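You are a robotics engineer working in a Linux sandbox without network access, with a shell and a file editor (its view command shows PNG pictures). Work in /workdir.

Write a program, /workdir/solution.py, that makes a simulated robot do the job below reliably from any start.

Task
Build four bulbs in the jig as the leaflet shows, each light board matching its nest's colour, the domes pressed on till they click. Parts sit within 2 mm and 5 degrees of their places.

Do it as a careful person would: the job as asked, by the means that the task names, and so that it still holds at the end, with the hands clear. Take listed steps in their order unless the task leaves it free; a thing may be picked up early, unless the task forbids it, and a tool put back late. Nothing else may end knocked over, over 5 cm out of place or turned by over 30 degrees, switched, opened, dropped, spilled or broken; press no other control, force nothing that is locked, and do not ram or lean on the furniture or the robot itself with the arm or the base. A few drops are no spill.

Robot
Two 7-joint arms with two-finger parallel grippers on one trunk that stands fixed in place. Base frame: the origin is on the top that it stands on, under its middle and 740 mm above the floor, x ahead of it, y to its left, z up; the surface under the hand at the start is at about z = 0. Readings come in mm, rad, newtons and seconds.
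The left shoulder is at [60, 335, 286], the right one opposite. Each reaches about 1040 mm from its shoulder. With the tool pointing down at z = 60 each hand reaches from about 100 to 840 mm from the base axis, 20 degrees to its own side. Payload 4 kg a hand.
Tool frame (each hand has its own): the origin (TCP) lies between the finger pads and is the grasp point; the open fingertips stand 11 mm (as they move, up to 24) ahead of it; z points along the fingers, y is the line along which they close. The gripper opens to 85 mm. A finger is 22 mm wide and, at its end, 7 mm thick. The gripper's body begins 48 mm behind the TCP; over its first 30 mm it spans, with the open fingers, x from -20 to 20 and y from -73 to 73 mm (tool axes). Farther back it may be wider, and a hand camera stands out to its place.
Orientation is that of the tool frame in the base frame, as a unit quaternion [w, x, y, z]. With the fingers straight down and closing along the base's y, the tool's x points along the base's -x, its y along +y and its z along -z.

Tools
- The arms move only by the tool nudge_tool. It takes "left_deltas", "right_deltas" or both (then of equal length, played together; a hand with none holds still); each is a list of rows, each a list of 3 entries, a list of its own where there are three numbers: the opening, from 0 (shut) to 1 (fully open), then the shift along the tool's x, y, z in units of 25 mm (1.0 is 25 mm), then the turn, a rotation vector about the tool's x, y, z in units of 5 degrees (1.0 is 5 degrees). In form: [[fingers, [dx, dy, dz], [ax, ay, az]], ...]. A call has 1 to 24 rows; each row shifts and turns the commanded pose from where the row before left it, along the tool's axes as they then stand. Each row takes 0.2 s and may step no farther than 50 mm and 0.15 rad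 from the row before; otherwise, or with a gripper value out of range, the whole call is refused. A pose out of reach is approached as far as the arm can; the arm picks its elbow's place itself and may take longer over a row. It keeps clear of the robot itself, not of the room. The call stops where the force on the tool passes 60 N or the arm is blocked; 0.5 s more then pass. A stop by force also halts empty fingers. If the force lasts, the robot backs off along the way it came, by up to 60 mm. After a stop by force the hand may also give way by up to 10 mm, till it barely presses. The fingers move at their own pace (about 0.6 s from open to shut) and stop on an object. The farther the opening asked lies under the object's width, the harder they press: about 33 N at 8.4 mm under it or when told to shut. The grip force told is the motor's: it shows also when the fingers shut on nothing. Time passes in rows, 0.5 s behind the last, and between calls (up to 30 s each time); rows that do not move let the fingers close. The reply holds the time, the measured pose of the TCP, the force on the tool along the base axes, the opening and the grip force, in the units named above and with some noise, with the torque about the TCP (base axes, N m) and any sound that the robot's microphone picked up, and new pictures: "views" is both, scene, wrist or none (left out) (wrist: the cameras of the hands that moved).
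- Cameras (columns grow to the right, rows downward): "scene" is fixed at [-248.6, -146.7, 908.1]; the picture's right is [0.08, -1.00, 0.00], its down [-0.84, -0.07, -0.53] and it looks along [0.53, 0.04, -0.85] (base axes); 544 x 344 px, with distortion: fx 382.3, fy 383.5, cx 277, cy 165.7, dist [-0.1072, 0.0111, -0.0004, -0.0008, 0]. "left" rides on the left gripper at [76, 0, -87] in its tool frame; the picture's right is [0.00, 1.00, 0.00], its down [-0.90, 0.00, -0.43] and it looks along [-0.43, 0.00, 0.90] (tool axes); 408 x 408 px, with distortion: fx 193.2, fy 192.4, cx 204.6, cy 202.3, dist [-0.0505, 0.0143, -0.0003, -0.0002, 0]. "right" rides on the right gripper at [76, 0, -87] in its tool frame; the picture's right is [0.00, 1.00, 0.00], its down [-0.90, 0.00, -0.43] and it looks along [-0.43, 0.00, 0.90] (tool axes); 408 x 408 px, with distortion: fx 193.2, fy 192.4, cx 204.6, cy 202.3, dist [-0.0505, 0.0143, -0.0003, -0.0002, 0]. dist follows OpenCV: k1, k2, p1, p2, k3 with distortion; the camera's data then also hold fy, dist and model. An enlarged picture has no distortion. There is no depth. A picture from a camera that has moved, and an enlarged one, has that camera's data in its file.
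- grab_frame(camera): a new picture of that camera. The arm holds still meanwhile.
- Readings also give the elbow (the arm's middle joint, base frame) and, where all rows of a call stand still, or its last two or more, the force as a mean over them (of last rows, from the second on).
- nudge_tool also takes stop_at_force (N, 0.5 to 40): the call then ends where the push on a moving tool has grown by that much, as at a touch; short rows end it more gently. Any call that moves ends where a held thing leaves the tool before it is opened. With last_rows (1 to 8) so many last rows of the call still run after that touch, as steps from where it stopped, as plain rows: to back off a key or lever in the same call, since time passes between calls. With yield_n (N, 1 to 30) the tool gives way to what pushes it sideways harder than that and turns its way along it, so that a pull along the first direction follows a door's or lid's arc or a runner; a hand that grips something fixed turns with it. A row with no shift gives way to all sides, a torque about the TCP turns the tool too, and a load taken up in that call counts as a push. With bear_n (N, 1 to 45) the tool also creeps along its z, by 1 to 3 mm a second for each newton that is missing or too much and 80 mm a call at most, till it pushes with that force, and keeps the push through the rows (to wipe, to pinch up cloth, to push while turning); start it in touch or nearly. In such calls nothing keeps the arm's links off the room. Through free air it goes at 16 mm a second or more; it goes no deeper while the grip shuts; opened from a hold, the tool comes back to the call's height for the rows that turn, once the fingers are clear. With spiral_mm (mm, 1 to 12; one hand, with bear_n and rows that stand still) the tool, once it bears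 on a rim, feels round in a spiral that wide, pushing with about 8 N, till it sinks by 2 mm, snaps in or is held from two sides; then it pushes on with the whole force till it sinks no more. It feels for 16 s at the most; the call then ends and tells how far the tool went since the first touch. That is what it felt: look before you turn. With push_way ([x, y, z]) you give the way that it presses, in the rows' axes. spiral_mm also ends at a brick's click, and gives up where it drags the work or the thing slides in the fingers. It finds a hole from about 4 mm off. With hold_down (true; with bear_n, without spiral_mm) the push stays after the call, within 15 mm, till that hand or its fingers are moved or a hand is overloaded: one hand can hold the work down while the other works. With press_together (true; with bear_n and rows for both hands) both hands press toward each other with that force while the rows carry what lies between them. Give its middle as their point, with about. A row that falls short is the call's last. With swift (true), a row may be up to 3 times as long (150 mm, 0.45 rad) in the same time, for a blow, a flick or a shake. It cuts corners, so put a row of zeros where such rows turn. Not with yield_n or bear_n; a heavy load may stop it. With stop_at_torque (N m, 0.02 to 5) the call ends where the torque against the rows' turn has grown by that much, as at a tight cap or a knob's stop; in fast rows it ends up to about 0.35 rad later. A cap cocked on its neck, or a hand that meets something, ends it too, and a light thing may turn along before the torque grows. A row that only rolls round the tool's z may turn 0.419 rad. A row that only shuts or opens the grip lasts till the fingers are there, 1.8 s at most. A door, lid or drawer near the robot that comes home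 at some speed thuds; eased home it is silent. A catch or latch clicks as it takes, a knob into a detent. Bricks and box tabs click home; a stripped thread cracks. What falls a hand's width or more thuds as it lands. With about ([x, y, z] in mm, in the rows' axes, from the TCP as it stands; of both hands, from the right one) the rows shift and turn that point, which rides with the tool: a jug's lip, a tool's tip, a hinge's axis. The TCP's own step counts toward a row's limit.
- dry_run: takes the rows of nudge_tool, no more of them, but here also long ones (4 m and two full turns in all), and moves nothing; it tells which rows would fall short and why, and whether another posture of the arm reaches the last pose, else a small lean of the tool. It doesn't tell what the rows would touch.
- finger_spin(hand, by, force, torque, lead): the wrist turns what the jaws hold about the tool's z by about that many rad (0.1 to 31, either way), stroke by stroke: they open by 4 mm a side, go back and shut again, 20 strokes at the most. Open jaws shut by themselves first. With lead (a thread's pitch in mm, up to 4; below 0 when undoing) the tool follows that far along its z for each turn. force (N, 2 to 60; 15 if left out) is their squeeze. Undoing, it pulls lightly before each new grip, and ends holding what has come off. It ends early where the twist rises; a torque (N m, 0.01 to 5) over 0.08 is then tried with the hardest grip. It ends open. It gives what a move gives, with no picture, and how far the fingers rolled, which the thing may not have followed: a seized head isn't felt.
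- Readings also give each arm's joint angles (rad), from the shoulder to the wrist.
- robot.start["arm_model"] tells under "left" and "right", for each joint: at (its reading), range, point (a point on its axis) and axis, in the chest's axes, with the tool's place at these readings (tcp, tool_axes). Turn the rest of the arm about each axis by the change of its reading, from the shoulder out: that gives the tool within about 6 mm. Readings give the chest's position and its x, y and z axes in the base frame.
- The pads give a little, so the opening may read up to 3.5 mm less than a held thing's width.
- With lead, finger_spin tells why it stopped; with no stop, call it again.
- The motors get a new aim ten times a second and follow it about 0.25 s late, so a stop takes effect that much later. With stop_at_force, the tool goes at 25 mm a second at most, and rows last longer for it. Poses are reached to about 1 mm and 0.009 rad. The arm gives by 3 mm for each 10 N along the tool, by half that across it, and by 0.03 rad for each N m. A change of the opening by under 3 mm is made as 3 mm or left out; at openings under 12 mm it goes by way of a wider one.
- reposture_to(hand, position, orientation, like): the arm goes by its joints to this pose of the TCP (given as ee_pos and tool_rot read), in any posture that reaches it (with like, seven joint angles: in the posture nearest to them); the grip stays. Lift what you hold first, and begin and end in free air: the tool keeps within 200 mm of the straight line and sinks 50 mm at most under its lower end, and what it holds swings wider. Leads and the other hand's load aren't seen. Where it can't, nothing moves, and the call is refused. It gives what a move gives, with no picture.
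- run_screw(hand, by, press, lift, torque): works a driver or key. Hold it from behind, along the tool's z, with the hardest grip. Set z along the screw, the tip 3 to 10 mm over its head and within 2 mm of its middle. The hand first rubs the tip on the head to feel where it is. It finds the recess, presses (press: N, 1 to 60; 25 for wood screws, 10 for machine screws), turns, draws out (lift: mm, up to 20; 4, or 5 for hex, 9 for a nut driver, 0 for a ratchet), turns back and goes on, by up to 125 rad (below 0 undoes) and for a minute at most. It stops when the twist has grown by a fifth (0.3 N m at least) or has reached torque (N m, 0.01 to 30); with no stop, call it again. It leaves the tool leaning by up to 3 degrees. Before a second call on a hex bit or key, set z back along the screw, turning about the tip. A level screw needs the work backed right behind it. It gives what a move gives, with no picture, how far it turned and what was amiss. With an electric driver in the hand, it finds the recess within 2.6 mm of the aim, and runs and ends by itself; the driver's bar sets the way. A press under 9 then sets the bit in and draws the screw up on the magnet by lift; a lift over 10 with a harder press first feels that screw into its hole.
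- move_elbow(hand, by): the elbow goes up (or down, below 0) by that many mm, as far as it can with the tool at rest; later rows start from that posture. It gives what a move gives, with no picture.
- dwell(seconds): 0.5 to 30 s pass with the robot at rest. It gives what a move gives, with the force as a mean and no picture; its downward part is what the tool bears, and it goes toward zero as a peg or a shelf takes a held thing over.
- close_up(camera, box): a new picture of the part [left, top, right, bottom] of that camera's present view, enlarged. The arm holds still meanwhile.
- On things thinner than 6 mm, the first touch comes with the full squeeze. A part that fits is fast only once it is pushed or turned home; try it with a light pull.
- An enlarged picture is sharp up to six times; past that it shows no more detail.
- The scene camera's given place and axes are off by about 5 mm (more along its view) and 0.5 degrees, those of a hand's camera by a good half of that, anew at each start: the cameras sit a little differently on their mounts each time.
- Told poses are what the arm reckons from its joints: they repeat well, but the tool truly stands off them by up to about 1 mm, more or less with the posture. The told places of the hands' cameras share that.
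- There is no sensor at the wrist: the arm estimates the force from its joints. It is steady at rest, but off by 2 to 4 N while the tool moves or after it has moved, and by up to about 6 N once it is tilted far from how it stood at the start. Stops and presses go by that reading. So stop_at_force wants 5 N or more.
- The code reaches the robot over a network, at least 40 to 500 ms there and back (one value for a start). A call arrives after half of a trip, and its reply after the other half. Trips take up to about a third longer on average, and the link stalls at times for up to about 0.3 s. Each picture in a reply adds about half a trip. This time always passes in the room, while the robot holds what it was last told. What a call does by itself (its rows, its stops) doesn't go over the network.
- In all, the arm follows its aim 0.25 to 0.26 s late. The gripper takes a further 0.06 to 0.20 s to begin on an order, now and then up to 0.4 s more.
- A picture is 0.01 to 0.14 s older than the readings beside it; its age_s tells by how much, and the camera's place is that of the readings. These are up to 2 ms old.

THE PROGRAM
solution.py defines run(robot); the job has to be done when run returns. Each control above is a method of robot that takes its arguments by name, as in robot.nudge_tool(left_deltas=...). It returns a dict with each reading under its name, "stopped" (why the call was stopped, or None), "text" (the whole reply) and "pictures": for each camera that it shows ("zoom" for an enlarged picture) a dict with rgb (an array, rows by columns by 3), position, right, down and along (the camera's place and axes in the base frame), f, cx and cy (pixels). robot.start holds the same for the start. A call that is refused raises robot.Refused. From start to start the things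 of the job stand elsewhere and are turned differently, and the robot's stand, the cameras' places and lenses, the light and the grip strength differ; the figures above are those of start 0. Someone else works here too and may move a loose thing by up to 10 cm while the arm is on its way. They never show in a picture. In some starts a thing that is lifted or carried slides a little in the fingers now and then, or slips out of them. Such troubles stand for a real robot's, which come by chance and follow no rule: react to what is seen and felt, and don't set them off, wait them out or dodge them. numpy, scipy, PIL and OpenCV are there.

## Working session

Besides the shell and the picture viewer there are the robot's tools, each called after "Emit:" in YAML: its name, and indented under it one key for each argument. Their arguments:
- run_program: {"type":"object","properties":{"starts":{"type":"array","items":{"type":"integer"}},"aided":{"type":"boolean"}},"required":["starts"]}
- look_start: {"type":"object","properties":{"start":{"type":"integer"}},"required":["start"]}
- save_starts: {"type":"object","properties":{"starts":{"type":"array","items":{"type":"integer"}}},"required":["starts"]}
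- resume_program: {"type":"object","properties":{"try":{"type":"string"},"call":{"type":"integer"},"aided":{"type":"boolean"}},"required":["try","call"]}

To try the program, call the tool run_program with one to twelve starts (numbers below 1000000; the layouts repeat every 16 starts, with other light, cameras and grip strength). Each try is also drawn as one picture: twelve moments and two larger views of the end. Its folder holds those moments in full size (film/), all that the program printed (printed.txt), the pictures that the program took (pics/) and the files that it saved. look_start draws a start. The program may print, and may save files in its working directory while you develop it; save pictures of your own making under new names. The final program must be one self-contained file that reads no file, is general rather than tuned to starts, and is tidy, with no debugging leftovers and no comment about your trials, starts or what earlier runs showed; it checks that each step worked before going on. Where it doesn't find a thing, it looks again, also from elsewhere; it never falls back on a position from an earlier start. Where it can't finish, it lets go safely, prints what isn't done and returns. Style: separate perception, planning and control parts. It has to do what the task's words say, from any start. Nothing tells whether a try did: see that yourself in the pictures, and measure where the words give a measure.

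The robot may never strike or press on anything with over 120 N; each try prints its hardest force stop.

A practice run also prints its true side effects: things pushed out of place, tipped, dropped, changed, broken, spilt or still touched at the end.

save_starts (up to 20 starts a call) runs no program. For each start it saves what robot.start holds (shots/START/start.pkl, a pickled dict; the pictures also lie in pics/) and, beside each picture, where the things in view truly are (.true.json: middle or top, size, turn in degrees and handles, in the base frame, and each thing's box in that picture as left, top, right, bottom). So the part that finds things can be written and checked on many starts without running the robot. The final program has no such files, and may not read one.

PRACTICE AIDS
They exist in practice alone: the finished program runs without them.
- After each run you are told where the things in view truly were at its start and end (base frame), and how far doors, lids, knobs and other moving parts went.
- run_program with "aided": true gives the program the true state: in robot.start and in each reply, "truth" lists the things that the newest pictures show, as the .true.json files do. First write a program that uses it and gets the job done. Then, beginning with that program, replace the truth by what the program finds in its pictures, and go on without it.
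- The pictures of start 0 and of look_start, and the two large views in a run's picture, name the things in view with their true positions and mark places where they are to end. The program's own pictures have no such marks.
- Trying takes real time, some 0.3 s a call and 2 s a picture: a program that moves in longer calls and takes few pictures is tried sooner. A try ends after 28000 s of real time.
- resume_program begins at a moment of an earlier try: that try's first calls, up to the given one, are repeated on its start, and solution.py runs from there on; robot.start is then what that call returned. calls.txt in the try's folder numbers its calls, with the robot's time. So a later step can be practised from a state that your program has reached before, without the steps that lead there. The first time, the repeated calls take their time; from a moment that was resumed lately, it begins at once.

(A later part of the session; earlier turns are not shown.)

```bash
cd /workdir && cat dev/ed.py && cat src/g_plan.py
```

```text
def sub(f,a,b,n=1):
    f='/workdir/'+f; s=open(f).read(); assert a in s,(f,a); assert n==0 or s.count(a)==1,(f,'ambiguous',a); open(f,'w').write(s.replace(a,b))
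def between(f,a,b,new):
    """replace from the start of a up to (not including) b"""
    f='/workdir/'+f; s=open(f).read(); i=s.index(a); j=s.index(b,i) if b else len(s); open(f,'w').write(s[:i]+new+s[j:])
# ======================================================================================
# Planning: grips and set-downs
# ======================================================================================

@dataclass(frozen=True)
class Hold:
    """Where a part is pinched."""
    width: float        # across the part there
    pinch: float        # height of the pinch on the part
    inset: float = 9.0  # how far in from the fingertips the pinch should lie
    aside: float = 0.0  # how far off the pads' middle it may lie
    room: float = 0.0   # how far under the pinch the fingers may reach on an upright part


@dataclass(frozen=True)
class Seat:
    """Where a part goes; heights count from the nest's floor."""
    base: float         # the part's base once it is in place
    rim: float          # the rim that it has to pass
    clear: float        # the fingers have to stay above this
    fall: float         # how far it may slide into place by itself
    slack: float        # how high it may catch on the way in, and yet be let go
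    top: float          # where the fingertips meet it once it is in place
    spread: float = 0   # their opening for that


HOLDS = {
    "housing": Hold(width=52, pinch=55, room=20),
    "driver": Hold(width=20, pinch=27.5, inset=4, aside=6, room=20),
    "sink": Hold(width=40, pinch=11.5, inset=4.5, aside=6, room=7),
    "board": Hold(width=14, pinch=10.5, inset=5.5, aside=6, room=6.5),
    "dome": Hold(width=55, pinch=15.5, aside=3, room=12),
}
UPSIDE_DOWN_HOLDS = {
    "housing": Hold(width=24, pinch=12),
    "driver": Hold(width=20, pinch=8),
    "sink": Hold(width=39, pinch=3, inset=7, aside=6),
    "board": Hold(width=34, pinch=0.8, inset=7, aside=6),
    "dome": Hold(width=55, pinch=14.5),
}
END_TO_END_HOLDS = {
    "housing": Hold(width=67, pinch=33.7),
    "driver": Hold(width=40, pinch=20),
    "sink": Hold(width=14, pinch=7),
}
SEATS = {
    "housing": Seat(base=0, rim=22, clear=24, fall=3, slack=6, top=62, spread=36),
    "driver": Seat(base=14, rim=62, clear=63.5, fall=34, slack=10, top=54),
    "sink": Seat(base=56, rim=62, clear=63, fall=3, slack=3.4, top=67),
    "board": Seat(base=67.3, rim=70, clear=71.3, fall=1, slack=2, top=80.2),
    "dome": Seat(base=58, rim=62, clear=56, fall=2, slack=3.2, top=100.5),
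}
YAWS = np.arange(24) * np.pi / 12
STEEPEST_LEAN, RELEASE_GAP = np.radians(76), 10.0


@dataclass(eq=False)
class Load(Part):
    """A part in the tool frame, how it is held, and the way that was up when it was taken."""
    hold: Hold = None
    up: np.ndarray = None

    def carried_by(self, tool):
        return Part(self.kind, tool @ self.pose, self.colour)


def hold_for(part, tool):
    _, between_pads, along_fingers = part.pose.axis @ tool.rot
    holds = END_TO_END_HOLDS if abs(between_pads) > 0.7 else UPSIDE_DOWN_HOLDS if along_fingers > 0.5 else HOLDS
    return holds[part.kind]


def as_load(part, tool):
    return Load(part.kind, tool.inverse() @ part.pose, part.colour, hold=hold_for(part, tool), up=tool.rot[2])


def pinch_at(point, rot, hold, room, aside):
    """The tool pose with these axes that pinches a point and reaches at most room under it, or None."""
    dx, dy, dz = -rot[2]
    if abs(dy) > 0.3 or dz < np.cos(STEEPEST_LEAN):
        return None
    corner = FINGER_HALF_WIDTH * abs(dx) - aside * dx + (hold.width / 2 + 14) * abs(dy)
    inset = min(hold.inset, (room - corner) / dz)
    return Pose(point - rot @ [aside, 0, fingertip_reach(hold.width) - inset], rot) if inset > 3 else None


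def grips(part, floor):
    """The ways to pinch a part, each as the tool poses that do it: across it, and a lying one from end to end."""
    hold = (UPSIDE_DOWN_HOLDS if part.upside_down else HOLDS)[part.kind]
    point = part.pose.apply(hold.pinch * UP)
    room = hold.room if part.upright else point[2] - floor - 2
    least, most = (0, 48) if part.upright else (144, 180) if part.upside_down else (0, 96)
    ways = []
    for pitch in sorted((pitch for pitch in range(-168, 181, 12) if least <= abs(pitch) <= most), key=abs):
        rots = [part.pose.rot @ tool_axes(yaw, np.radians(pitch)) for yaw in YAWS]
        ways.append([pinch_at(point, rot, hold, room, np.clip(-18 * rot[2, 0], -hold.aside, hold.aside))
                     for rot in rots])
    if part.lying and part.kind in END_TO_END_HOLDS:
        hold = END_TO_END_HOLDS[part.kind]
        point = np.append(part.pose.apply(hold.pinch * UP)[:2], floor + 12)
        ways += [[pinch_at(point, tool_axes(bearing(part.pose.axis) + side * np.pi / 2, pitch), hold, 9.5, aside)
                  for side in (-1, 1) for aside in (0, -6.5, 6.5)] for pitch in (0, 0.25, -0.25, 0.5, -0.5)]
    return [tools for way in ways if (tools := list(filter(None, way)))]


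def span(kind):
    """An opening that takes in a part whichever way it lies."""
    return min(FULL_OPENING, np.hypot(SHAPES[kind].height, 2 * SHAPES[kind].radius) + 12)


def snatches(part, level):
    """Tool poses at which the fingers shut on the bulk of a part, with their tips just over a level."""
    point = np.append(part.bulk[:2], level + 3.5)
    return [Pose(point + FINGER_HALF_WIDTH * abs(pitch) * UP - rot @ [aside, 0, fingertip_reach(0)], rot)
            for yaw, pitch, aside in itertools.product(YAWS, (0, -0.3, 0.3), (0, -6, 6))
            for rot in [tool_axes(yaw, pitch)]]


def takeovers(load):
    """The poses, in the holder's frame, at which another hand has the usual grip on a load, crosswise to the first."""
    hold = HOLDS[load.kind]
    point = (hold.pinch + fingertip_reach(hold.width) - hold.inset) * UP
    return [load.pose @ Pose(point, tool_axes(bearing(load.pose.rot[1]) + half)) for half in (0, np.pi)]


def drop_needed(load, tool, clear):
    """How far a tool pose has to be raised, so that the fingers stay above clear and the hand off the table."""
    fingers = tool.apply(finger_spheres(load.hold.width)[:, :3])[:, 2].min()
    hand = (tool.apply(HAND_SPHERES[:, :3])[:, 2] - HAND_SPHERES[:, 3]).min()
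    return max(0.0, clear - fingers, 14 - hand)


def set_downs(load, spot, up):
    """The tool poses that set a load on a spot with this way (tool frame) up."""
    pitch = np.arctan2(-up[0], -up[2])
    rot = tool_axes(0, pitch)
    foot = np.append((rot @ load.middle)[:2], (part_spheres(load)[:, :3] @ rot[2]).min())
    return [standing(*spot, yaw) @ Pose(-foot, rot) for yaw in YAWS if abs(pitch) < STEEPEST_LEAN]


# ======================================================================================
# Planning: stations, carries and paths
# ======================================================================================

SWIVELS = np.array([0.0, -0.7, 0.7, -1.4, 1.4])
LEAST_ROOM, CHECK_STEP = 0.35, 0.04
CLUTTER_HEIGHT, HOVER_GAP, PLUMB_RISE = 62.0, 32.0, 22.0
MEETING_SPOTS, STAND_OFF = grid((240, 320, 400), (-200, -100, 0), (320,)), 50.0


@dataclass
class Station:
    """A tool pose, the pose above it that it is approached from, and the arm's posture there."""
    tool: Pose
    hover: Pose
    joints: np.ndarray
    cost: float

    @property
    def slant(self):
        return (self.hover.pos - self.tool.pos) * [1, 1, 0]


@dataclass
class Carry:
    """A plan to take a part to a nest or, without one, to a free spot on the table."""
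    arm: object
    part: Part
    nest: Nest
    opening: float
    pick: Station
    cost: float


def lean_cost(lean):
    return 3 * lean ** 2 + np.abs(lean)


def travel_cost(start, end):
    return 0.12 * np.abs(end - start).max(-1) + 0.1 * np.abs(end - start)[..., :6].max(-1)


def best_of(arms, stations_for):
    """The arm, and that one of its stations, which is cheapest from where the arms are now."""
    options = [(arm, station) for arm in arms for station in stations_for(arm)]
    if not options:
        raise Setback("there is no room for the hand there")
    return min(options, key=lambda option: option[1].cost + travel_cost(option[0].joints, option[1].joints))


def nearest(arm, stations):
    return best_of([arm], lambda _: stations)[1]


class Planner:
    def __init__(self, bench, arms):
        self.bench, self.arms = bench, arms
        self.barred = []
        self.random = np.random.default_rng(0)

    def bar(self, arm, station):
        """Keeps a station that came to nothing, and those like it, out of later plans."""
        self.barred.append((arm, station.joints))

    def other(self, arm):
        return next(each for each in self.arms if each is not arm)

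    def room(self, arm, opening, other_at=None, **options):
        """The room round an arm, with the other one at these joint angles, or else parked."""
        other = self.other(arm)
        spheres = other.kinematics.spheres(other.rest if other_at is None else other_at)
        return Room(self.bench, arm.kinematics, spheres, opening, **options)

    def hover_height(self, point):
        """How high fingers and load have to be over a point before the arm swings."""
        tops = [part.pose.pos[2] + SHAPES[part.kind].height for part in self.bench.built
                if flat_distance(part.pose.pos, point) < 200]
        return max(tops + [CLUTTER_HEIGHT]) + HOVER_GAP

    def stations(self, arm, room, tools, lift=0.0, slant=0.0):
        """The stations, cheapest first, at which the arm can come down by lift to one of the tool poses.

        With a slant (a level shift for each pose) only the last of the way is plumb.
        """
        pos, rot = np.array([tool.pos for tool in tools]), np.array([tool.rot for tool in tools])
        knee, hover = pos + min(lift, PLUMB_RISE) * UP, pos + lift * UP + slant
        way = [pos, (pos + knee) / 2, knee, (2 * knee + hover) / 3, (knee + 2 * hover) / 3, hover] if lift else [pos]
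        slack = np.min([room.for_hand(place, rot) for place in way], 0)
        index = np.repeat(np.flatnonzero(slack > LEAST_ROOM), len(SWIVELS))
        if not len(index):
            return []
        high, reached = arm.kinematics.solve(hover[index], rot[index], np.resize(SWIVELS, len(index)))
        free = np.ones(len(high), bool)
        for barred_arm, joints in self.barred:
            free &= (barred_arm is not arm) | (np.abs(high - joints).max(1) > 0.45)
        index, high = index[reached[free]], high[free]
        if not len(index):
            return []
        low, followed = arm.kinematics.follow(high, hover[index], pos[index], rot[index])
        slack = np.min([slack[index], room.for_links(high), room.for_links(low)], 0)
        lean = np.arccos(np.clip(-rot[index, 2, 2], -1, 1))
        cost = 8 * np.maximum(1.2 - slack, 0) ** 2 + lean_cost(lean) + 0.25 * high[:, 2] ** 2
        cost += 5 * np.maximum(np.abs(high[:, 0]) - 1.9, 0)
        return [Station(tools[index[i]], Pose(hover[index[i]], rot[index[i]]), high[i], cost[i])
                for i in np.argsort(cost) if followed[i] and slack[i] > LEAST_ROOM]

    def picks(self, arm, part, tools, opening):
        """Stations for these grips: from straight above or, where room is short, from behind the hand."""
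        lift = max(PLUMB_RISE, self.hover_height(part.middle) - part_spheres(part)[:, 2].min())
        room = self.room(arm, opening, spare=[part] + self.bench.stack_under(part))
        found = self.stations(arm, room, tools, lift)
        if not found or found[0].cost > 3:
            back = np.array([-tool.axis * [1, 1, 0] for tool in tools])
            found += self.stations(arm, room, tools, lift, lift * back)
        return sorted(found, key=lambda station: station.cost)

    def rough_picks(self, arm, part):
        """Stations for snatching a part, with nothing else between the fingers; best low, and square to the part."""
        rooms, found = [self.room(arm, opening, spare=[part]) for opening in np.linspace(10, span(part.kind), 4)], []
        for level in {self.bench.floor_at(part.middle), NEST_FLOOR}:
            tools = [tool for tool in snatches(part, level)
                     if all(room.for_hand(tool.pos[None], tool.rot[None]) > LEAST_ROOM for room in rooms)]
            for station in self.picks(arm, part, tools, span(part.kind)) if tools else []:
                askew = np.prod(np.abs(part.pose.axis @ station.tool.rot[:, :2]))
                off_centre = abs(station.tool.local(part.bulk)[0])
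                found.append(replace(station, cost=station.cost + 0.3 * level + 4 * askew + 0.2 * off_centre))
        return found

    def set_down_stations(self, arm, room, load, spot, up, clear, fall):
        """Stations that let a load go over a spot, at most fall above it, with the fingers above clear."""
        tools = set_downs(load, spot, up)
        drop = drop_needed(load, tools[0], clear) if tools else np.inf
        if drop >= fall:
            return []
        return self.stations(arm, room, [tool.shifted(drop * UP) for tool in tools],
                             self.hover_height(spot) - spot[2] - drop)

    def seatings(self, arm, load, nest, spare=()):
        """Stations that set the load into a nest."""
        if load.hold is not HOLDS[load.kind]:
            return []
        seat = SEATS[load.kind]
        room = self.room(arm, load.hold.width + RELEASE_GAP, spare=[*spare, *nest.holds.values()])
        return self.set_down_stations(arm, room, load, nest.pose.pos + seat.base * UP, load.pose.axis,
                                      nest.pose.pos[2] + seat.clear, seat.fall)

    def asides(self, arm, load, spare=()):
        """Stations, cheapest first, that set the load on a free spot of the table: upright, or else as it lay."""
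        room, found = self.room(arm, load.hold.width + RELEASE_GAP, spare=spare), []
        ups = [load.pose.axis] * (load.hold is HOLDS[load.kind]) + [load.up]
        for up, (rank, spot) in itertools.product(ups, enumerate(self.free_spots(spare))):
            extra = 0.2 * rank + 7 * angle_between(up, load.pose.axis)
            if all(extra < other.cost for other in found[8:9]):
                found += [replace(station, cost=station.cost + extra)
                          for station in self.set_down_stations(arm, room, load, spot, up, 1.5, 4)]
                found.sort(key=lambda station: station.cost)
        return found

    def meeting(self, giver):
        """Stations, face to face in free air, at which one arm can hand its load over to the other."""
        def approaches(arm, room, tools):
            return self.stations(arm, room, tools, slant=-STAND_OFF * np.array([tool.axis for tool in tools]))

        taker, pairs = self.other(giver), []
        toward = bearing(taker.kinematics.points[0] - giver.kinematics.points[0])
        tools = [Pose(spot, tool_axes(toward + yaw, np.pi / 2) @ turn(roll * UP))
                 for spot in MEETING_SPOTS for yaw in (-0.4, 0, 0.4) for roll in YAWS[::3]]
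        room = self.room(giver, giver.opening, floor=CLUTTER_HEIGHT, load=giver.load)
        for give in approaches(giver, room, tools):
            if len(pairs) < 12:
                room = self.room(taker, FULL_OPENING, other_at=give.joints, floor=CLUTTER_HEIGHT)
                takes = approaches(taker, room, [give.tool @ tool for tool in takeovers(giver.load)])
                pairs += [(give, take) for take in takes[:1]]
        if not pairs:
            raise Setback("there is no room for the hands to meet")
        return min(pairs, key=lambda pair: pair[0].cost + pair[1].cost + travel_cost(giver.joints, pair[0].joints))

    def free_spots(self, spare):
        """The roomiest spots on the table that both arms reach well."""
        spots = grid(np.arange(0, 700, 20), np.arange(-500, 400, 20), [0])
        gaps = [self.bench.to_tall(spots + 60 * UP) - 70, self.bench.to_jig(spots), self.bench.to_tray(spots),
                self.bench.from_edge(spots) - 50]
        gaps += [part.distance(spots + 10 * UP) for part in self.bench.parts if part not in spare]
        for arm, farthest in zip(self.arms, (650, 850)):
            reach = np.linalg.norm(spots[:, :2] - arm.kinematics.points[0, :2], axis=1)
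            gaps += [reach - 200, farthest - reach]
        gaps, found = np.min(gaps, 0), []
        while len(found) < 4 and gaps.max() > 35:
            found.append(spots[gaps.argmax()])
            gaps[np.linalg.norm(spots - found[-1], axis=1) < 100] = 0
        return found

    def carries(self, part, nests):
        """The cheapest carry of a part to each of these nests (None is the table) that it can be taken to."""
        best, places = {}, {}
        for (way, tools), gap, arm in itertools.product(
                enumerate(grips(part, self.bench.floor_at(part.middle))), (14, 8), self.arms):
            extra = 0.15 * (14 - gap) + 0.4 * (arm is not self.arms[0])
            least = extra + (2 * lean_cost(angle_between(tools[0].axis, -UP)) if part.upright else 0)
            open_to_better = [nest for nest in nests if nest not in best or best[nest].cost > least + 0.3]
            opening = hold_for(part, tools[0]).width + gap
            picks = self.picks(arm, part, tools, opening)[:20] if open_to_better else []
            for nest in open_to_better if picks else []:
                if (key := (way, arm, nest)) not in places:
                    load = as_load(part, picks[0].tool)
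                    places[key] = self.seatings(arm, load, nest, [part]) if nest else self.asides(arm, load, [part])
                for pick, place in itertools.product(picks, places[key][:20]):
                    cost = extra + pick.cost + place.cost
                    cost += travel_cost(arm.joints, pick.joints) + travel_cost(pick.joints, place.joints)
                    if nest not in best or cost < best[nest].cost:
                        best[nest] = Carry(arm, part, nest, opening, pick, cost)
        return sorted(best.values(), key=lambda carry: carry.cost)

    def best_aside(self, arm, nests):
        """Where to put the load down on the table, so that it can best be taken on to one of the nests."""
        options = []
        for station in self.asides(arm, arm.load):
            if len(options) < 6 and all(differ(station.tool, other.tool, 20, 0.7) for other in options):
                onward = self.carries(settled(arm.load.carried_by(station.tool)), nests[:1])
                station.cost += min([carry.cost for carry in onward] + [8])
                options.append(station)
        return nearest(arm, options)

    def presses(self, arm, nest, part):
        """Stations at which the fingertips stand on a part that is in its place."""
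        seat = SEATS[part.kind]
        top = part.pose.pos + (seat.top - seat.base) * UP
        tools = [Pose(top + fingertip_reach(seat.spread) * UP, tool_axes(yaw)) for yaw in YAWS]
        room = self.room(arm, seat.spread, spare=nest.holds.values())
        return self.stations(arm, room, tools, self.hover_height(top) - top[2])

    def viewpoints(self, arm, point, distance, floor=CLUTTER_HEIGHT):
        """Stations from which the hand's camera has a clear sight of a point, from so far."""
        seen_at = arm.mount.apply(distance * unit(np.array([0, -0.2, 1])))
        tools = []
        for yaw, pitch in itertools.product(YAWS, (0, -0.35, 0.35, -0.7, 0.7)):
            tool = Pose(point - tool_axes(yaw, pitch) @ seen_at, tool_axes(yaw, pitch))
            sight = np.linspace(tool.apply(arm.mount.pos), point, 25)
            if (self.bench.to_tall(sight) > np.linspace(20, 0, 25)).all():
                tools.append(tool)
        return self.stations(arm, self.room(arm, FULL_OPENING, floor=floor), tools) if tools else []

    def parking(self, arm):
        """A posture high above the other arm's work, pointing along the wall."""
        along = self.bench.wall.rot[:, 0]
        along = along * np.sign(along @ self.bench.leaflet.pos + along @ self.bench.jig.pos)
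        return np.array([arm.kinematics.sense * bearing(along), 0, 0, 0.45, 0, 0.6, 0])

    def path(self, arm, goal, floor):
        """Postures that lead the arm, with its load, to the goal in straight joint moves."""
        room = self.room(arm, arm.opening, other_at=self.other(arm).joints, floor=floor, load=arm.load)
        start = np.clip(arm.joints, *(arm.kinematics.limits + [0.04, -0.04]).T)
        nodes = np.vstack([start, goal, self.detours(arm, goal)])
        for margin, steepness, rounds in ((0.9, 1.0, 0), (0.9, 0.3, 60), (0.6, 0.2, 100), (0.35, 0.1, 200)):
            is_clear = clearance_test(room, nodes[:2], margin, steepness)
            targets = nodes[self.random.integers(len(nodes), size=rounds)] + self.random.normal(0, 0.4, (rounds, 7))
            if route := shortest_route(nodes, is_clear) or explored_route(nodes[:2], targets, is_clear):
                return [joints for a, b in zip(route, route[1:]) for joints in pieces(a, b, 0.9, 6)]
        raise Setback(f"no clear path for the {arm.side} arm")

    def detours(self, arm, goal):
        """Postures to go by: raised, shifted aside and tucked up."""
        shifts = np.array([z * UP for z in (40, 110, 220)] + [90 * heading(a) + 50 * UP for a in YAWS[::3]])
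        bases = np.repeat([arm.joints, goal, (arm.joints + goal) / 2], len(shifts), 0)
        pos, rot = arm.kinematics.forward(bases)[:2]
        joints, fine = arm.kinematics.follow(bases, pos, pos + np.tile(shifts, (3, 1)), rot)
        tucked = [[base[0], *posture[1:6], roll] for base in (arm.joints, goal, arm.rest)
                  for posture in (arm.rest, TUCKED) for roll in (arm.joints[6], goal[6])]
        return np.vstack([joints[fine], tucked])


def clearance_test(room, ends, margin, steepness):
    """A test of which postures keep this margin; near an end that has less room, it grows with the distance."""
    slack = room.for_arm(ends)

    def is_clear(joints):
        rising = slack - 0.1 + steepness * np.abs(joints[:, None] - ends)[..., :6].max(2)
        return (room.for_arm(joints) >= np.minimum(margin, rising.min(1))) & room.kinematics.within(joints, 0.03)

    return is_clear


def shortest_route(nodes, is_clear):
    """The shortest clear route from the first to the second of these postures by way of the others, or none."""
    usable = is_clear(nodes)
    lengths = (travel_cost(nodes[:, None], nodes) + 0.1) * usable * usable[:, None]
    checked = set()
    while len(checked) < 150:
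        before, route = dijkstra(lengths, indices=0, return_predecessors=True)[1], [1]
        while route[0] > 0:
            route.insert(0, int(before[route[0]]))
        if route[0] != 0:
            break
        unchecked = [edge for edge in zip(route, route[1:]) if edge not in checked]
        if not unchecked:
            return list(nodes[route])
        a, b = unchecked[0]
        checked.add((a, b))
        if not is_clear(pieces(nodes[a], nodes[b], CHECK_STEP, 7)).all():
            lengths[a, b] = lengths[b, a] = 0
    return []


def explored_route(ends, targets, is_clear):
    """Grows a tree of clear moves from each of two postures toward the targets, till they meet; or none."""
    def grow(tree, target):
        branch = min(tree, key=lambda each: np.linalg.norm(each[-1] - target))
        way = pieces(branch[-1], target, CHECK_STEP, 7)
        reached = np.append(is_clear(way), False).argmin()
        if reached == len(way) or reached > 4:
            branch = branch + [target if reached == len(way) else way[reached - 3]]
            tree.append(branch)
        return branch

    trees = [[[end]] for end in ends]
    for k, target in enumerate(targets):
        first = grow(trees[k % 2], target)
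        second = grow(trees[1 - k % 2], first[-1])
        if second[-1] is first[-1]:
            route = (first + second[-2::-1])[::-1 if k % 2 else 1]
            return shortest_route(np.vstack([ends, *route[1:-1]]), is_clear) or route
    return []


def pieces(start, end, longest, counted):
    """Evenly spaced postures up to end, no more than longest apart in the first counted joints."""
    count = 1 + int(np.abs(end - start)[:counted].max() / longest)
    return np.linspace(start, end, count + 1)[1:]
```

```bash
cd /workdir && cat src/e_close.py src/h_arm.py; sed -n 1,118p src/a_head.py
```

```text
# ======================================================================================
# Perception: close looks with a hand's camera
# ======================================================================================

# The share of its edges that shows a part to be seated; a driver lies too deep for that, and a dome has to click.
PLAIN_SUPPORT = {"housing": 0.5, "sink": 0.6, "board": 0.52}


def hand_cover(view, tool, opening, held=None):
    """A test of which points the fingers, and a held part, hide from the hand's camera."""
    half, tip = opening / 2, fingertip_reach(opening)

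    def hidden(points):
        ray = (points - view.camera.pos)[:, None]
        shares = np.arange(50, 190, 2)[:, None] / np.linalg.norm(ray, axis=2, keepdims=True)
        sight = view.camera.pos + ray * np.minimum(shares, 1)
        x, y, z = np.moveaxis(tool.local(sight), -1, 0)
        beside = np.abs(y) - half
        covered = (np.abs(x) < FINGER_HALF_WIDTH + 1) & (z < tip + 1) & (beside > -0.7) & (beside < 9 + (tip - z) / 4)
        covered |= (np.abs(x) < 21) & (z < np.maximum(tip - 42 + 10 * np.minimum(beside, 0), -52))
        if held:
            for aside in (-1.2, 1.2):
                covered |= SHAPES[held.kind].contains(held.pose.local(sight + aside * tool.rot[:, 0]))
                covered |= SHAPES[held.kind].contains(held.pose.local(sight + aside * tool.rot[:, 1]))
        return covered.any(1)

    return hidden


def nest_row(x, y, angle):
    return [standing(*(np.array([x, y, 0]) + (k - 1.5) * NEST_PITCH * heading(angle))[:2], NEST_FLOOR)
            for k in range(4)]


def calibrate(views, nests):
    """Finds how the camera sits on its mount, and where the nests are, from views from several sides.

    Returns the camera's correction, the nests' poses and the typical miss in mm.
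    """
    along = nests[-1].pos - nests[0].pos
    guess = np.array([0, 0, 0, 0, 0, 0, *(nests[0].pos + along / 2)[:2], bearing(along)])

    def correction(values):
        return Pose(values[:3], turn(values[3:6]))

    def misses(values):
        row, parts = nest_row(*values[6:]), []
        for view in views:
            view.camera = view.told @ correction(values)
        for view, k, local, found in sightings:
            miss = ((view.project(row[k].apply(local)) - found.pixels) * found.normals).sum(1)
            parts.append(miss / view.scale_at(row[k].pos))
        return np.concatenate(parts)

    def cost(values):
        return np.concatenate([misses(values) / 2.0, values[:3] / 2.5, values[3:6] / 0.005])

    for reach in (7.0, 2.0):
        sightings = []
        for view, (k, nest) in itertools.product(views, enumerate(nest_row(*guess[6:]))):
            view.camera = view.told @ correction(guess)
            if view.inside(view.project(nest.apply(SHAPES["nest"].height * UP)), margin=15):
                fit = fit_shape(view, SHAPES["nest"], nest, (X, Y), reach=reach, hidden=view.cover)
                if fit.support > 0.35:
                    sightings.append((view, k, fit.pose.local(fit.found.points), fit.found))
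        if len({id(view) for view, *_ in sightings}) < 2 or len(sightings) < 4:
            return None, nests, np.inf
        guess = least_squares(cost, guess, loss="soft_l1", f_scale=0.5, x_scale="jac").x
    return correction(guess), nest_row(*guess[6:]), float(np.sqrt(np.mean(misses(guess) ** 2)))


def sighting_of(known, parts):
    """The newest sighting of a part that was known, unless it has gone from there."""
    return next((part for part in parts if (part.kind, part.colour) == (known.kind, known.colour)
                 and flat_distance(part.middle, known.middle) < 20), None)


def moved_with(pose, before, after):
    """A pose that keeps its place on a part, when that is found to lie a little differently."""
    rot = turn_onto(before.pose.axis, after.pose.axis)
    return Pose(after.middle + rot @ (pose.pos - before.middle), rot @ pose.rot)


def fit_held(view, part, tool):
    """The pose of a part between the fingers: as it was taken, slid along them, or else shifted and turned in them."""
    shape, closing = SHAPES[part.kind], tool.rot[:, 1]
    sight = unit(part.middle - view.camera.pos)
    across = np.array([unit(np.cross(closing, sight)), closing])
    turns = np.array([closing, unit(np.cross(closing, part.pose.axis))])[:1 + (part.kind == "housing")]
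    turned = []
    for depth, *angles in itertools.product((-6, -3, 0, 3, 6), *[(-0.2, -0.1, 0, 0.1, 0.2)] * len(turns)):
        rot = turn(angles @ turns)
        pose = Pose(part.middle + rot @ (part.pose.pos - part.middle) + depth * sight, rot @ part.pose.rot)
        turned.append(slide_to_edges(view, shape, pose, across, 7.0, view.cover))
    turned.sort(key=lambda start: -start[1])
    fits = [fit_shape(view, shape, part.pose.shifted(slide * tool.axis), (X, Y), reach=2.5, hidden=view.cover)
            for slide in range(-8, 8)]
    starts = [max(fits, key=lambda fit: fit.support).pose] + [pose for pose, _ in turned[:6]]
    fits += [fit_shape(view, shape, pose, tool.rot.T, turns, hidden=view.cover) for pose in starts]

    def belief(fit):
        slide = np.abs((Part(part.kind, fit.pose).middle - part.middle) @ tool.rot)
        return fit.support - slide @ [0.035, 0.01, 0.009] - angle_between(fit.pose.axis, part.pose.axis)

    best = max(fits, key=belief)
    note("  held", "FREE", f"{tool.rot.T @ (Part(part.kind, best.pose).middle - part.middle)} tilt {np.degrees(tool.rot.T @ np.cross(part.pose.axis, best.pose.axis))} sup {best.support:.2f} level {fits[8].support:.2f}")
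    return best.pose if best.support > 0.3 else part.pose


def fit_seat(view, nest, hidden):
    """The pose of the nest's housing, or of the empty nest."""
    kind = "housing" if nest.holds else "nest"
    pose = nest.holds[kind].pose if nest.holds else nest.pose
    fit = fit_shape(view, SHAPES[kind], pose, (X, Y), reach=3, hidden=hidden)
    note("  seat", fit.pose.pos - pose.pos, f"sup {fit.support:.2f} n {len(fit.found.points) if fit.found else 0}")
    return fit.pose if fit.support > 0.35 else pose


def shows_seated(view, part):
    """Whether the view plainly shows a part in its place; if so, that is brought up to date."""
    fit = fit_shape(view, SHAPES[part.kind], part.pose, (X, Y), reach=3, hidden=view.cover)
    seated = fit.support > PLAIN_SUPPORT[part.kind] and flat_distance(fit.pose.pos, part.pose.pos) < 1.6
    note("  placed", seated, fit.pose.pos - part.pose.pos, f"sup {fit.support:.2f}")
    if seated:
        part.pose = fit.pose
    return seated


# ======================================================================================
# Control: one arm, its gripper and its camera
# ======================================================================================

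class Arm:
    """Moves one arm, and keeps the pose that it was told to take (aim) beside the measured one."""
    ROW_SHIFT, ROW_TURN, ROWS = 30.0, 0.1, 24
    TOUCH, SQUEEZE = 8.0, 9.0

    def __init__(self, robot, side, readings):
        self.robot, self.side, self.readings = robot, side, readings
        self.kinematics = Kinematics(robot.start["arm_model"][side], np.array(readings["chest position"], float))
        self.aim = self.pose
        self.opening = FULL_OPENING
        self.lens = robot.start["pictures"][side]
        self.mount = self.pose.inverse() @ camera_frame(self.lens)
        self.correction, self.tint, self.load = None, None, None
        self.rest = self.tucked()

    def reading(self, name):
        return np.array(self.readings[f"{self.side}_{name}"], float)

    @property
    def pose(self):
        return Pose(self.reading("ee_pos"), Rotation.from_quat(np.roll(self.reading("tool_rot"), -1)).as_matrix())

    @property
    def joints(self):
        return self.reading("joint angles")

    @property
    def width(self):
        return float(self.reading("width"))

    @property
    def held(self):
        """The load where it is now, in the base frame."""
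        return self.load and self.load.carried_by(self.pose)

    def tucked(self):
        """A posture with the upper arm upright and the hand drawn in, toward where it is now."""
        reach = self.pose.pos - self.kinematics.points[0]
        return np.append(self.kinematics.sense * bearing(reach), TUCKED[1:])

    def call(self, control, **arguments):
        try:
            reply = getattr(self.robot, control)(**arguments)
        except self.robot.Refused as refusal:
            raise Setback(f"{control} was refused: {refusal}") from refusal
        self.readings.update(reply)
        return reply

    def rows_to(self, targets, step):
        rows, pose = [], self.aim
        for target in targets:
            shift = target.pos - pose.pos
            twist = Rotation.from_matrix(pose.rot.T @ target.rot).as_rotvec()
            count = max(1, int(np.ceil(max(np.linalg.norm(shift) / step, np.linalg.norm(twist) / self.ROW_TURN))))
            for i in range(count):
                along = shift @ pose.rot @ turn(twist * i / count) / count
                rows.append([self.opening / FULL_OPENING, (along / 25).tolist(),
                             (np.degrees(twist) / count / 5).tolist()])
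            pose = target
        return rows

    def glide(self, *targets, step=ROW_SHIFT, **options):
        """Moves the tool in straight lines; returns the last reply."""
        rows = self.rows_to(targets, step)
        for first in range(0, len(rows), self.ROWS):
            reply = self.call("nudge_tool", **{f"{self.side}_deltas": rows[first:first + self.ROWS]}, **options)
            if reply["stopped"]:
                self.aim = self.pose
                break
        else:
            self.aim = targets[-1]
        self.check_load()
        return reply

    def feel_to(self, *targets, step=5.0):
        """Glides until the tool touches something; returns whether it did."""
        return bool(self.glide(*targets, step=step, stop_at_force=self.TOUCH)["stopped"])

    def aim_for(self, pose):
        """The aim that brings the measured pose to this one, with the arm's present lag."""
        now = self.pose
        return Pose(pose.pos + self.aim.pos - now.pos, pose.rot @ now.rot.T @ self.aim.rot)

    def swing(self, joints, pose=None, splits=2):
        """Goes by the joints to a posture; pose is the exact tool pose there.

        If that is refused it goes in shorter stretches, and those at last by tool moves.
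        """
        pose = pose or self.kinematics.pose(joints)
        try:
            reply = self.call("reposture_to", hand=self.side, position=pose.pos.tolist(), like=joints.tolist(),
                              orientation=np.roll(Rotation.from_matrix(pose.rot).as_quat(), 1).tolist())
        except Setback:
            note("  refused", self.joints, joints)
            if splits:
                self.swing((self.joints + joints) / 2, None, splits - 1)
                return self.swing(joints, pose, splits - 1)
            reply = self.glide(*[self.kinematics.pose(via) for via in pieces(self.joints, joints, 0.08, 7)[:-1]], pose)
        arrived = not reply["stopped"] and not differ(self.pose, pose, 6, 0.06)
        self.aim = pose if arrived else self.pose
        self.check_load()
        if not arrived or self.kinematics.apart(self.joints, joints) > 80 or abs(self.joints[4] - joints[4]) > 0.8:
            raise Setback(f"the {self.side} arm didn't arrive: {reply['stopped']}")

    def set_opening(self, opening):
        if abs(opening - self.opening) > 0.5:
            self.opening = float(np.clip(opening, 0, FULL_OPENING))
            self.glide(self.aim)

    def grasp(self, part):
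        """Shuts the fingers on a part that stands between them."""
        self.set_opening(hold_for(part, self.pose).width - self.SQUEEZE)
        self.load = as_load(part, self.pose)
        self.load.pose.pos[1] -= self.load.pose.apply(self.load.hold.pinch * UP)[1]
        self.check_load()

    def snatch(self, part):
        """Shuts the fingers on a part that may come between them any way round."""
        self.set_opening(0)
        if self.width > 8:
            self.load = replace(as_load(part, self.pose), hold=Hold(self.width, SHAPES[part.kind].height / 2))

    def release(self):
        """Opens the fingers; returns the part where it was let go."""
        part, width, self.load = self.held, self.load.hold.width, None
        self.set_opening(width + RELEASE_GAP)
        return part

    def check_load(self):
        """The fingers' opening tells whether the load is still between them."""
        if self.load and not -4.5 < self.width - self.load.hold.width < 2.5:
            part, self.load = self.held, None
            raise Dropped(part, f"the {part.kind} isn't in the {self.side} hand; the opening is {self.width:.1f} mm")

    def picture(self, box):
        reply = self.call("close_up", camera=self.side, box=[int(round(v)) for v in box])
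        view = View(reply["pictures"]["zoom"], self.correction)
        view.cover = hand_cover(view, self.pose, self.width)
        return view if self.tint is None else sort_colours(view, self.tint)

    def look_at(self, point, half):
        """An enlarged picture of what lies within half mm of point."""
        local = (self.pose @ self.mount).local(point)
        size = self.lens["rgb"].shape[0]
        pixel = self.lens["f"] * local[:2] / local[2] + [self.lens["cx"], self.lens["cy"]]
        half = np.clip(self.lens["f"] * half / local[2], size / 12, size / 2)
        pixel = np.clip(pixel, half, size - half)
        return self.picture([*(pixel - half), *(pixel + half)])


"""Builds four bulbs in the jig, step by step as the leaflet shows.

The file has five parts: models of the things, perception, planning, control and the job itself.
Lengths are in mm, angles in rad, forces in N; places are in the base frame unless said otherwise.
"""
import itertools
from contextlib import suppress
from dataclasses import dataclass, field, replace
from functools import cached_property

import cv2
import numpy as np
from scipy.ndimage import binary_fill_holes
from scipy.optimize import least_squares
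from scipy.sparse.csgraph import dijkstra
from scipy.spatial.transform import Rotation

# ======================================================================================
# Geometry
# ======================================================================================

X, Y, UP = np.eye(3)
TOOL_DOWN = np.diag([-1.0, 1.0, -1.0])


class Setback(Exception):
    """A step didn't work; the job goes on with another try."""


class Lost(Setback):
    """A part isn't where it was thought to be."""

    def __init__(self, part, message):
        super().__init__(message)
        self.part = part


class Dropped(Lost):
    """The fingers are empty, though they should hold a part."""


def unit(v):
    return v / np.maximum(np.linalg.norm(v, axis=-1, keepdims=True), 1e-12)


def wrap(angle):
    return (angle + np.pi) % (2 * np.pi) - np.pi


def turn(rotvec):
    return Rotation.from_rotvec(rotvec).as_matrix()


def heading(angle):
    return np.array([np.cos(angle), np.sin(angle), 0.0])


def bearing(direction):
    return np.arctan2(direction[1], direction[0])


def angle_between(a, b):
    return float(np.arccos(np.clip(unit(a) @ unit(b), -1, 1)))


def turn_onto(a, b):
    """The smallest rotation that takes direction a to direction b."""
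    return turn(unit(np.cross(a, b) + 1e-12 * X) * angle_between(a, b))


def tool_axes(yaw, pitch=0.0):
    """Tool axes for a hand whose camera looks toward the heading yaw; pitch lifts the fingertips that way."""
    return turn(yaw * UP) @ TOOL_DOWN @ turn(-pitch * Y)


def flat_distance(a, b):
    return float(np.linalg.norm((a - b)[:2]))


@dataclass
class Pose:
    """A frame: its origin, and its axes as the columns of rot."""
    pos: np.ndarray
    rot: np.ndarray

    def __matmul__(self, other):
        return Pose(self.apply(other.pos), self.rot @ other.rot)

    def apply(self, points):
        return points @ self.rot.T + self.pos

    def local(self, points):
        return (points - self.pos) @ self.rot

    def inverse(self):
        return Pose(-self.pos @ self.rot, self.rot.T)

    def shifted(self, by):
        return Pose(self.pos + by, self.rot)

    @property
    def axis(self):
        return self.rot[:, 2]


def differ(a, b, distance, angle):
    """Whether two poses are farther apart, or more turned, than this."""
    return np.linalg.norm(a.pos - b.pos) > distance or Rotation.from_matrix(a.rot.T @ b.rot).magnitude() > angle


def standing(x, y, z=0.0, angle=0.0):
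    return Pose(np.array([x, y, z], float), turn(angle * UP))


def grid(*axes):
    return np.stack(np.meshgrid(*axes), -1).reshape(-1, len(axes)).astype(float)
```

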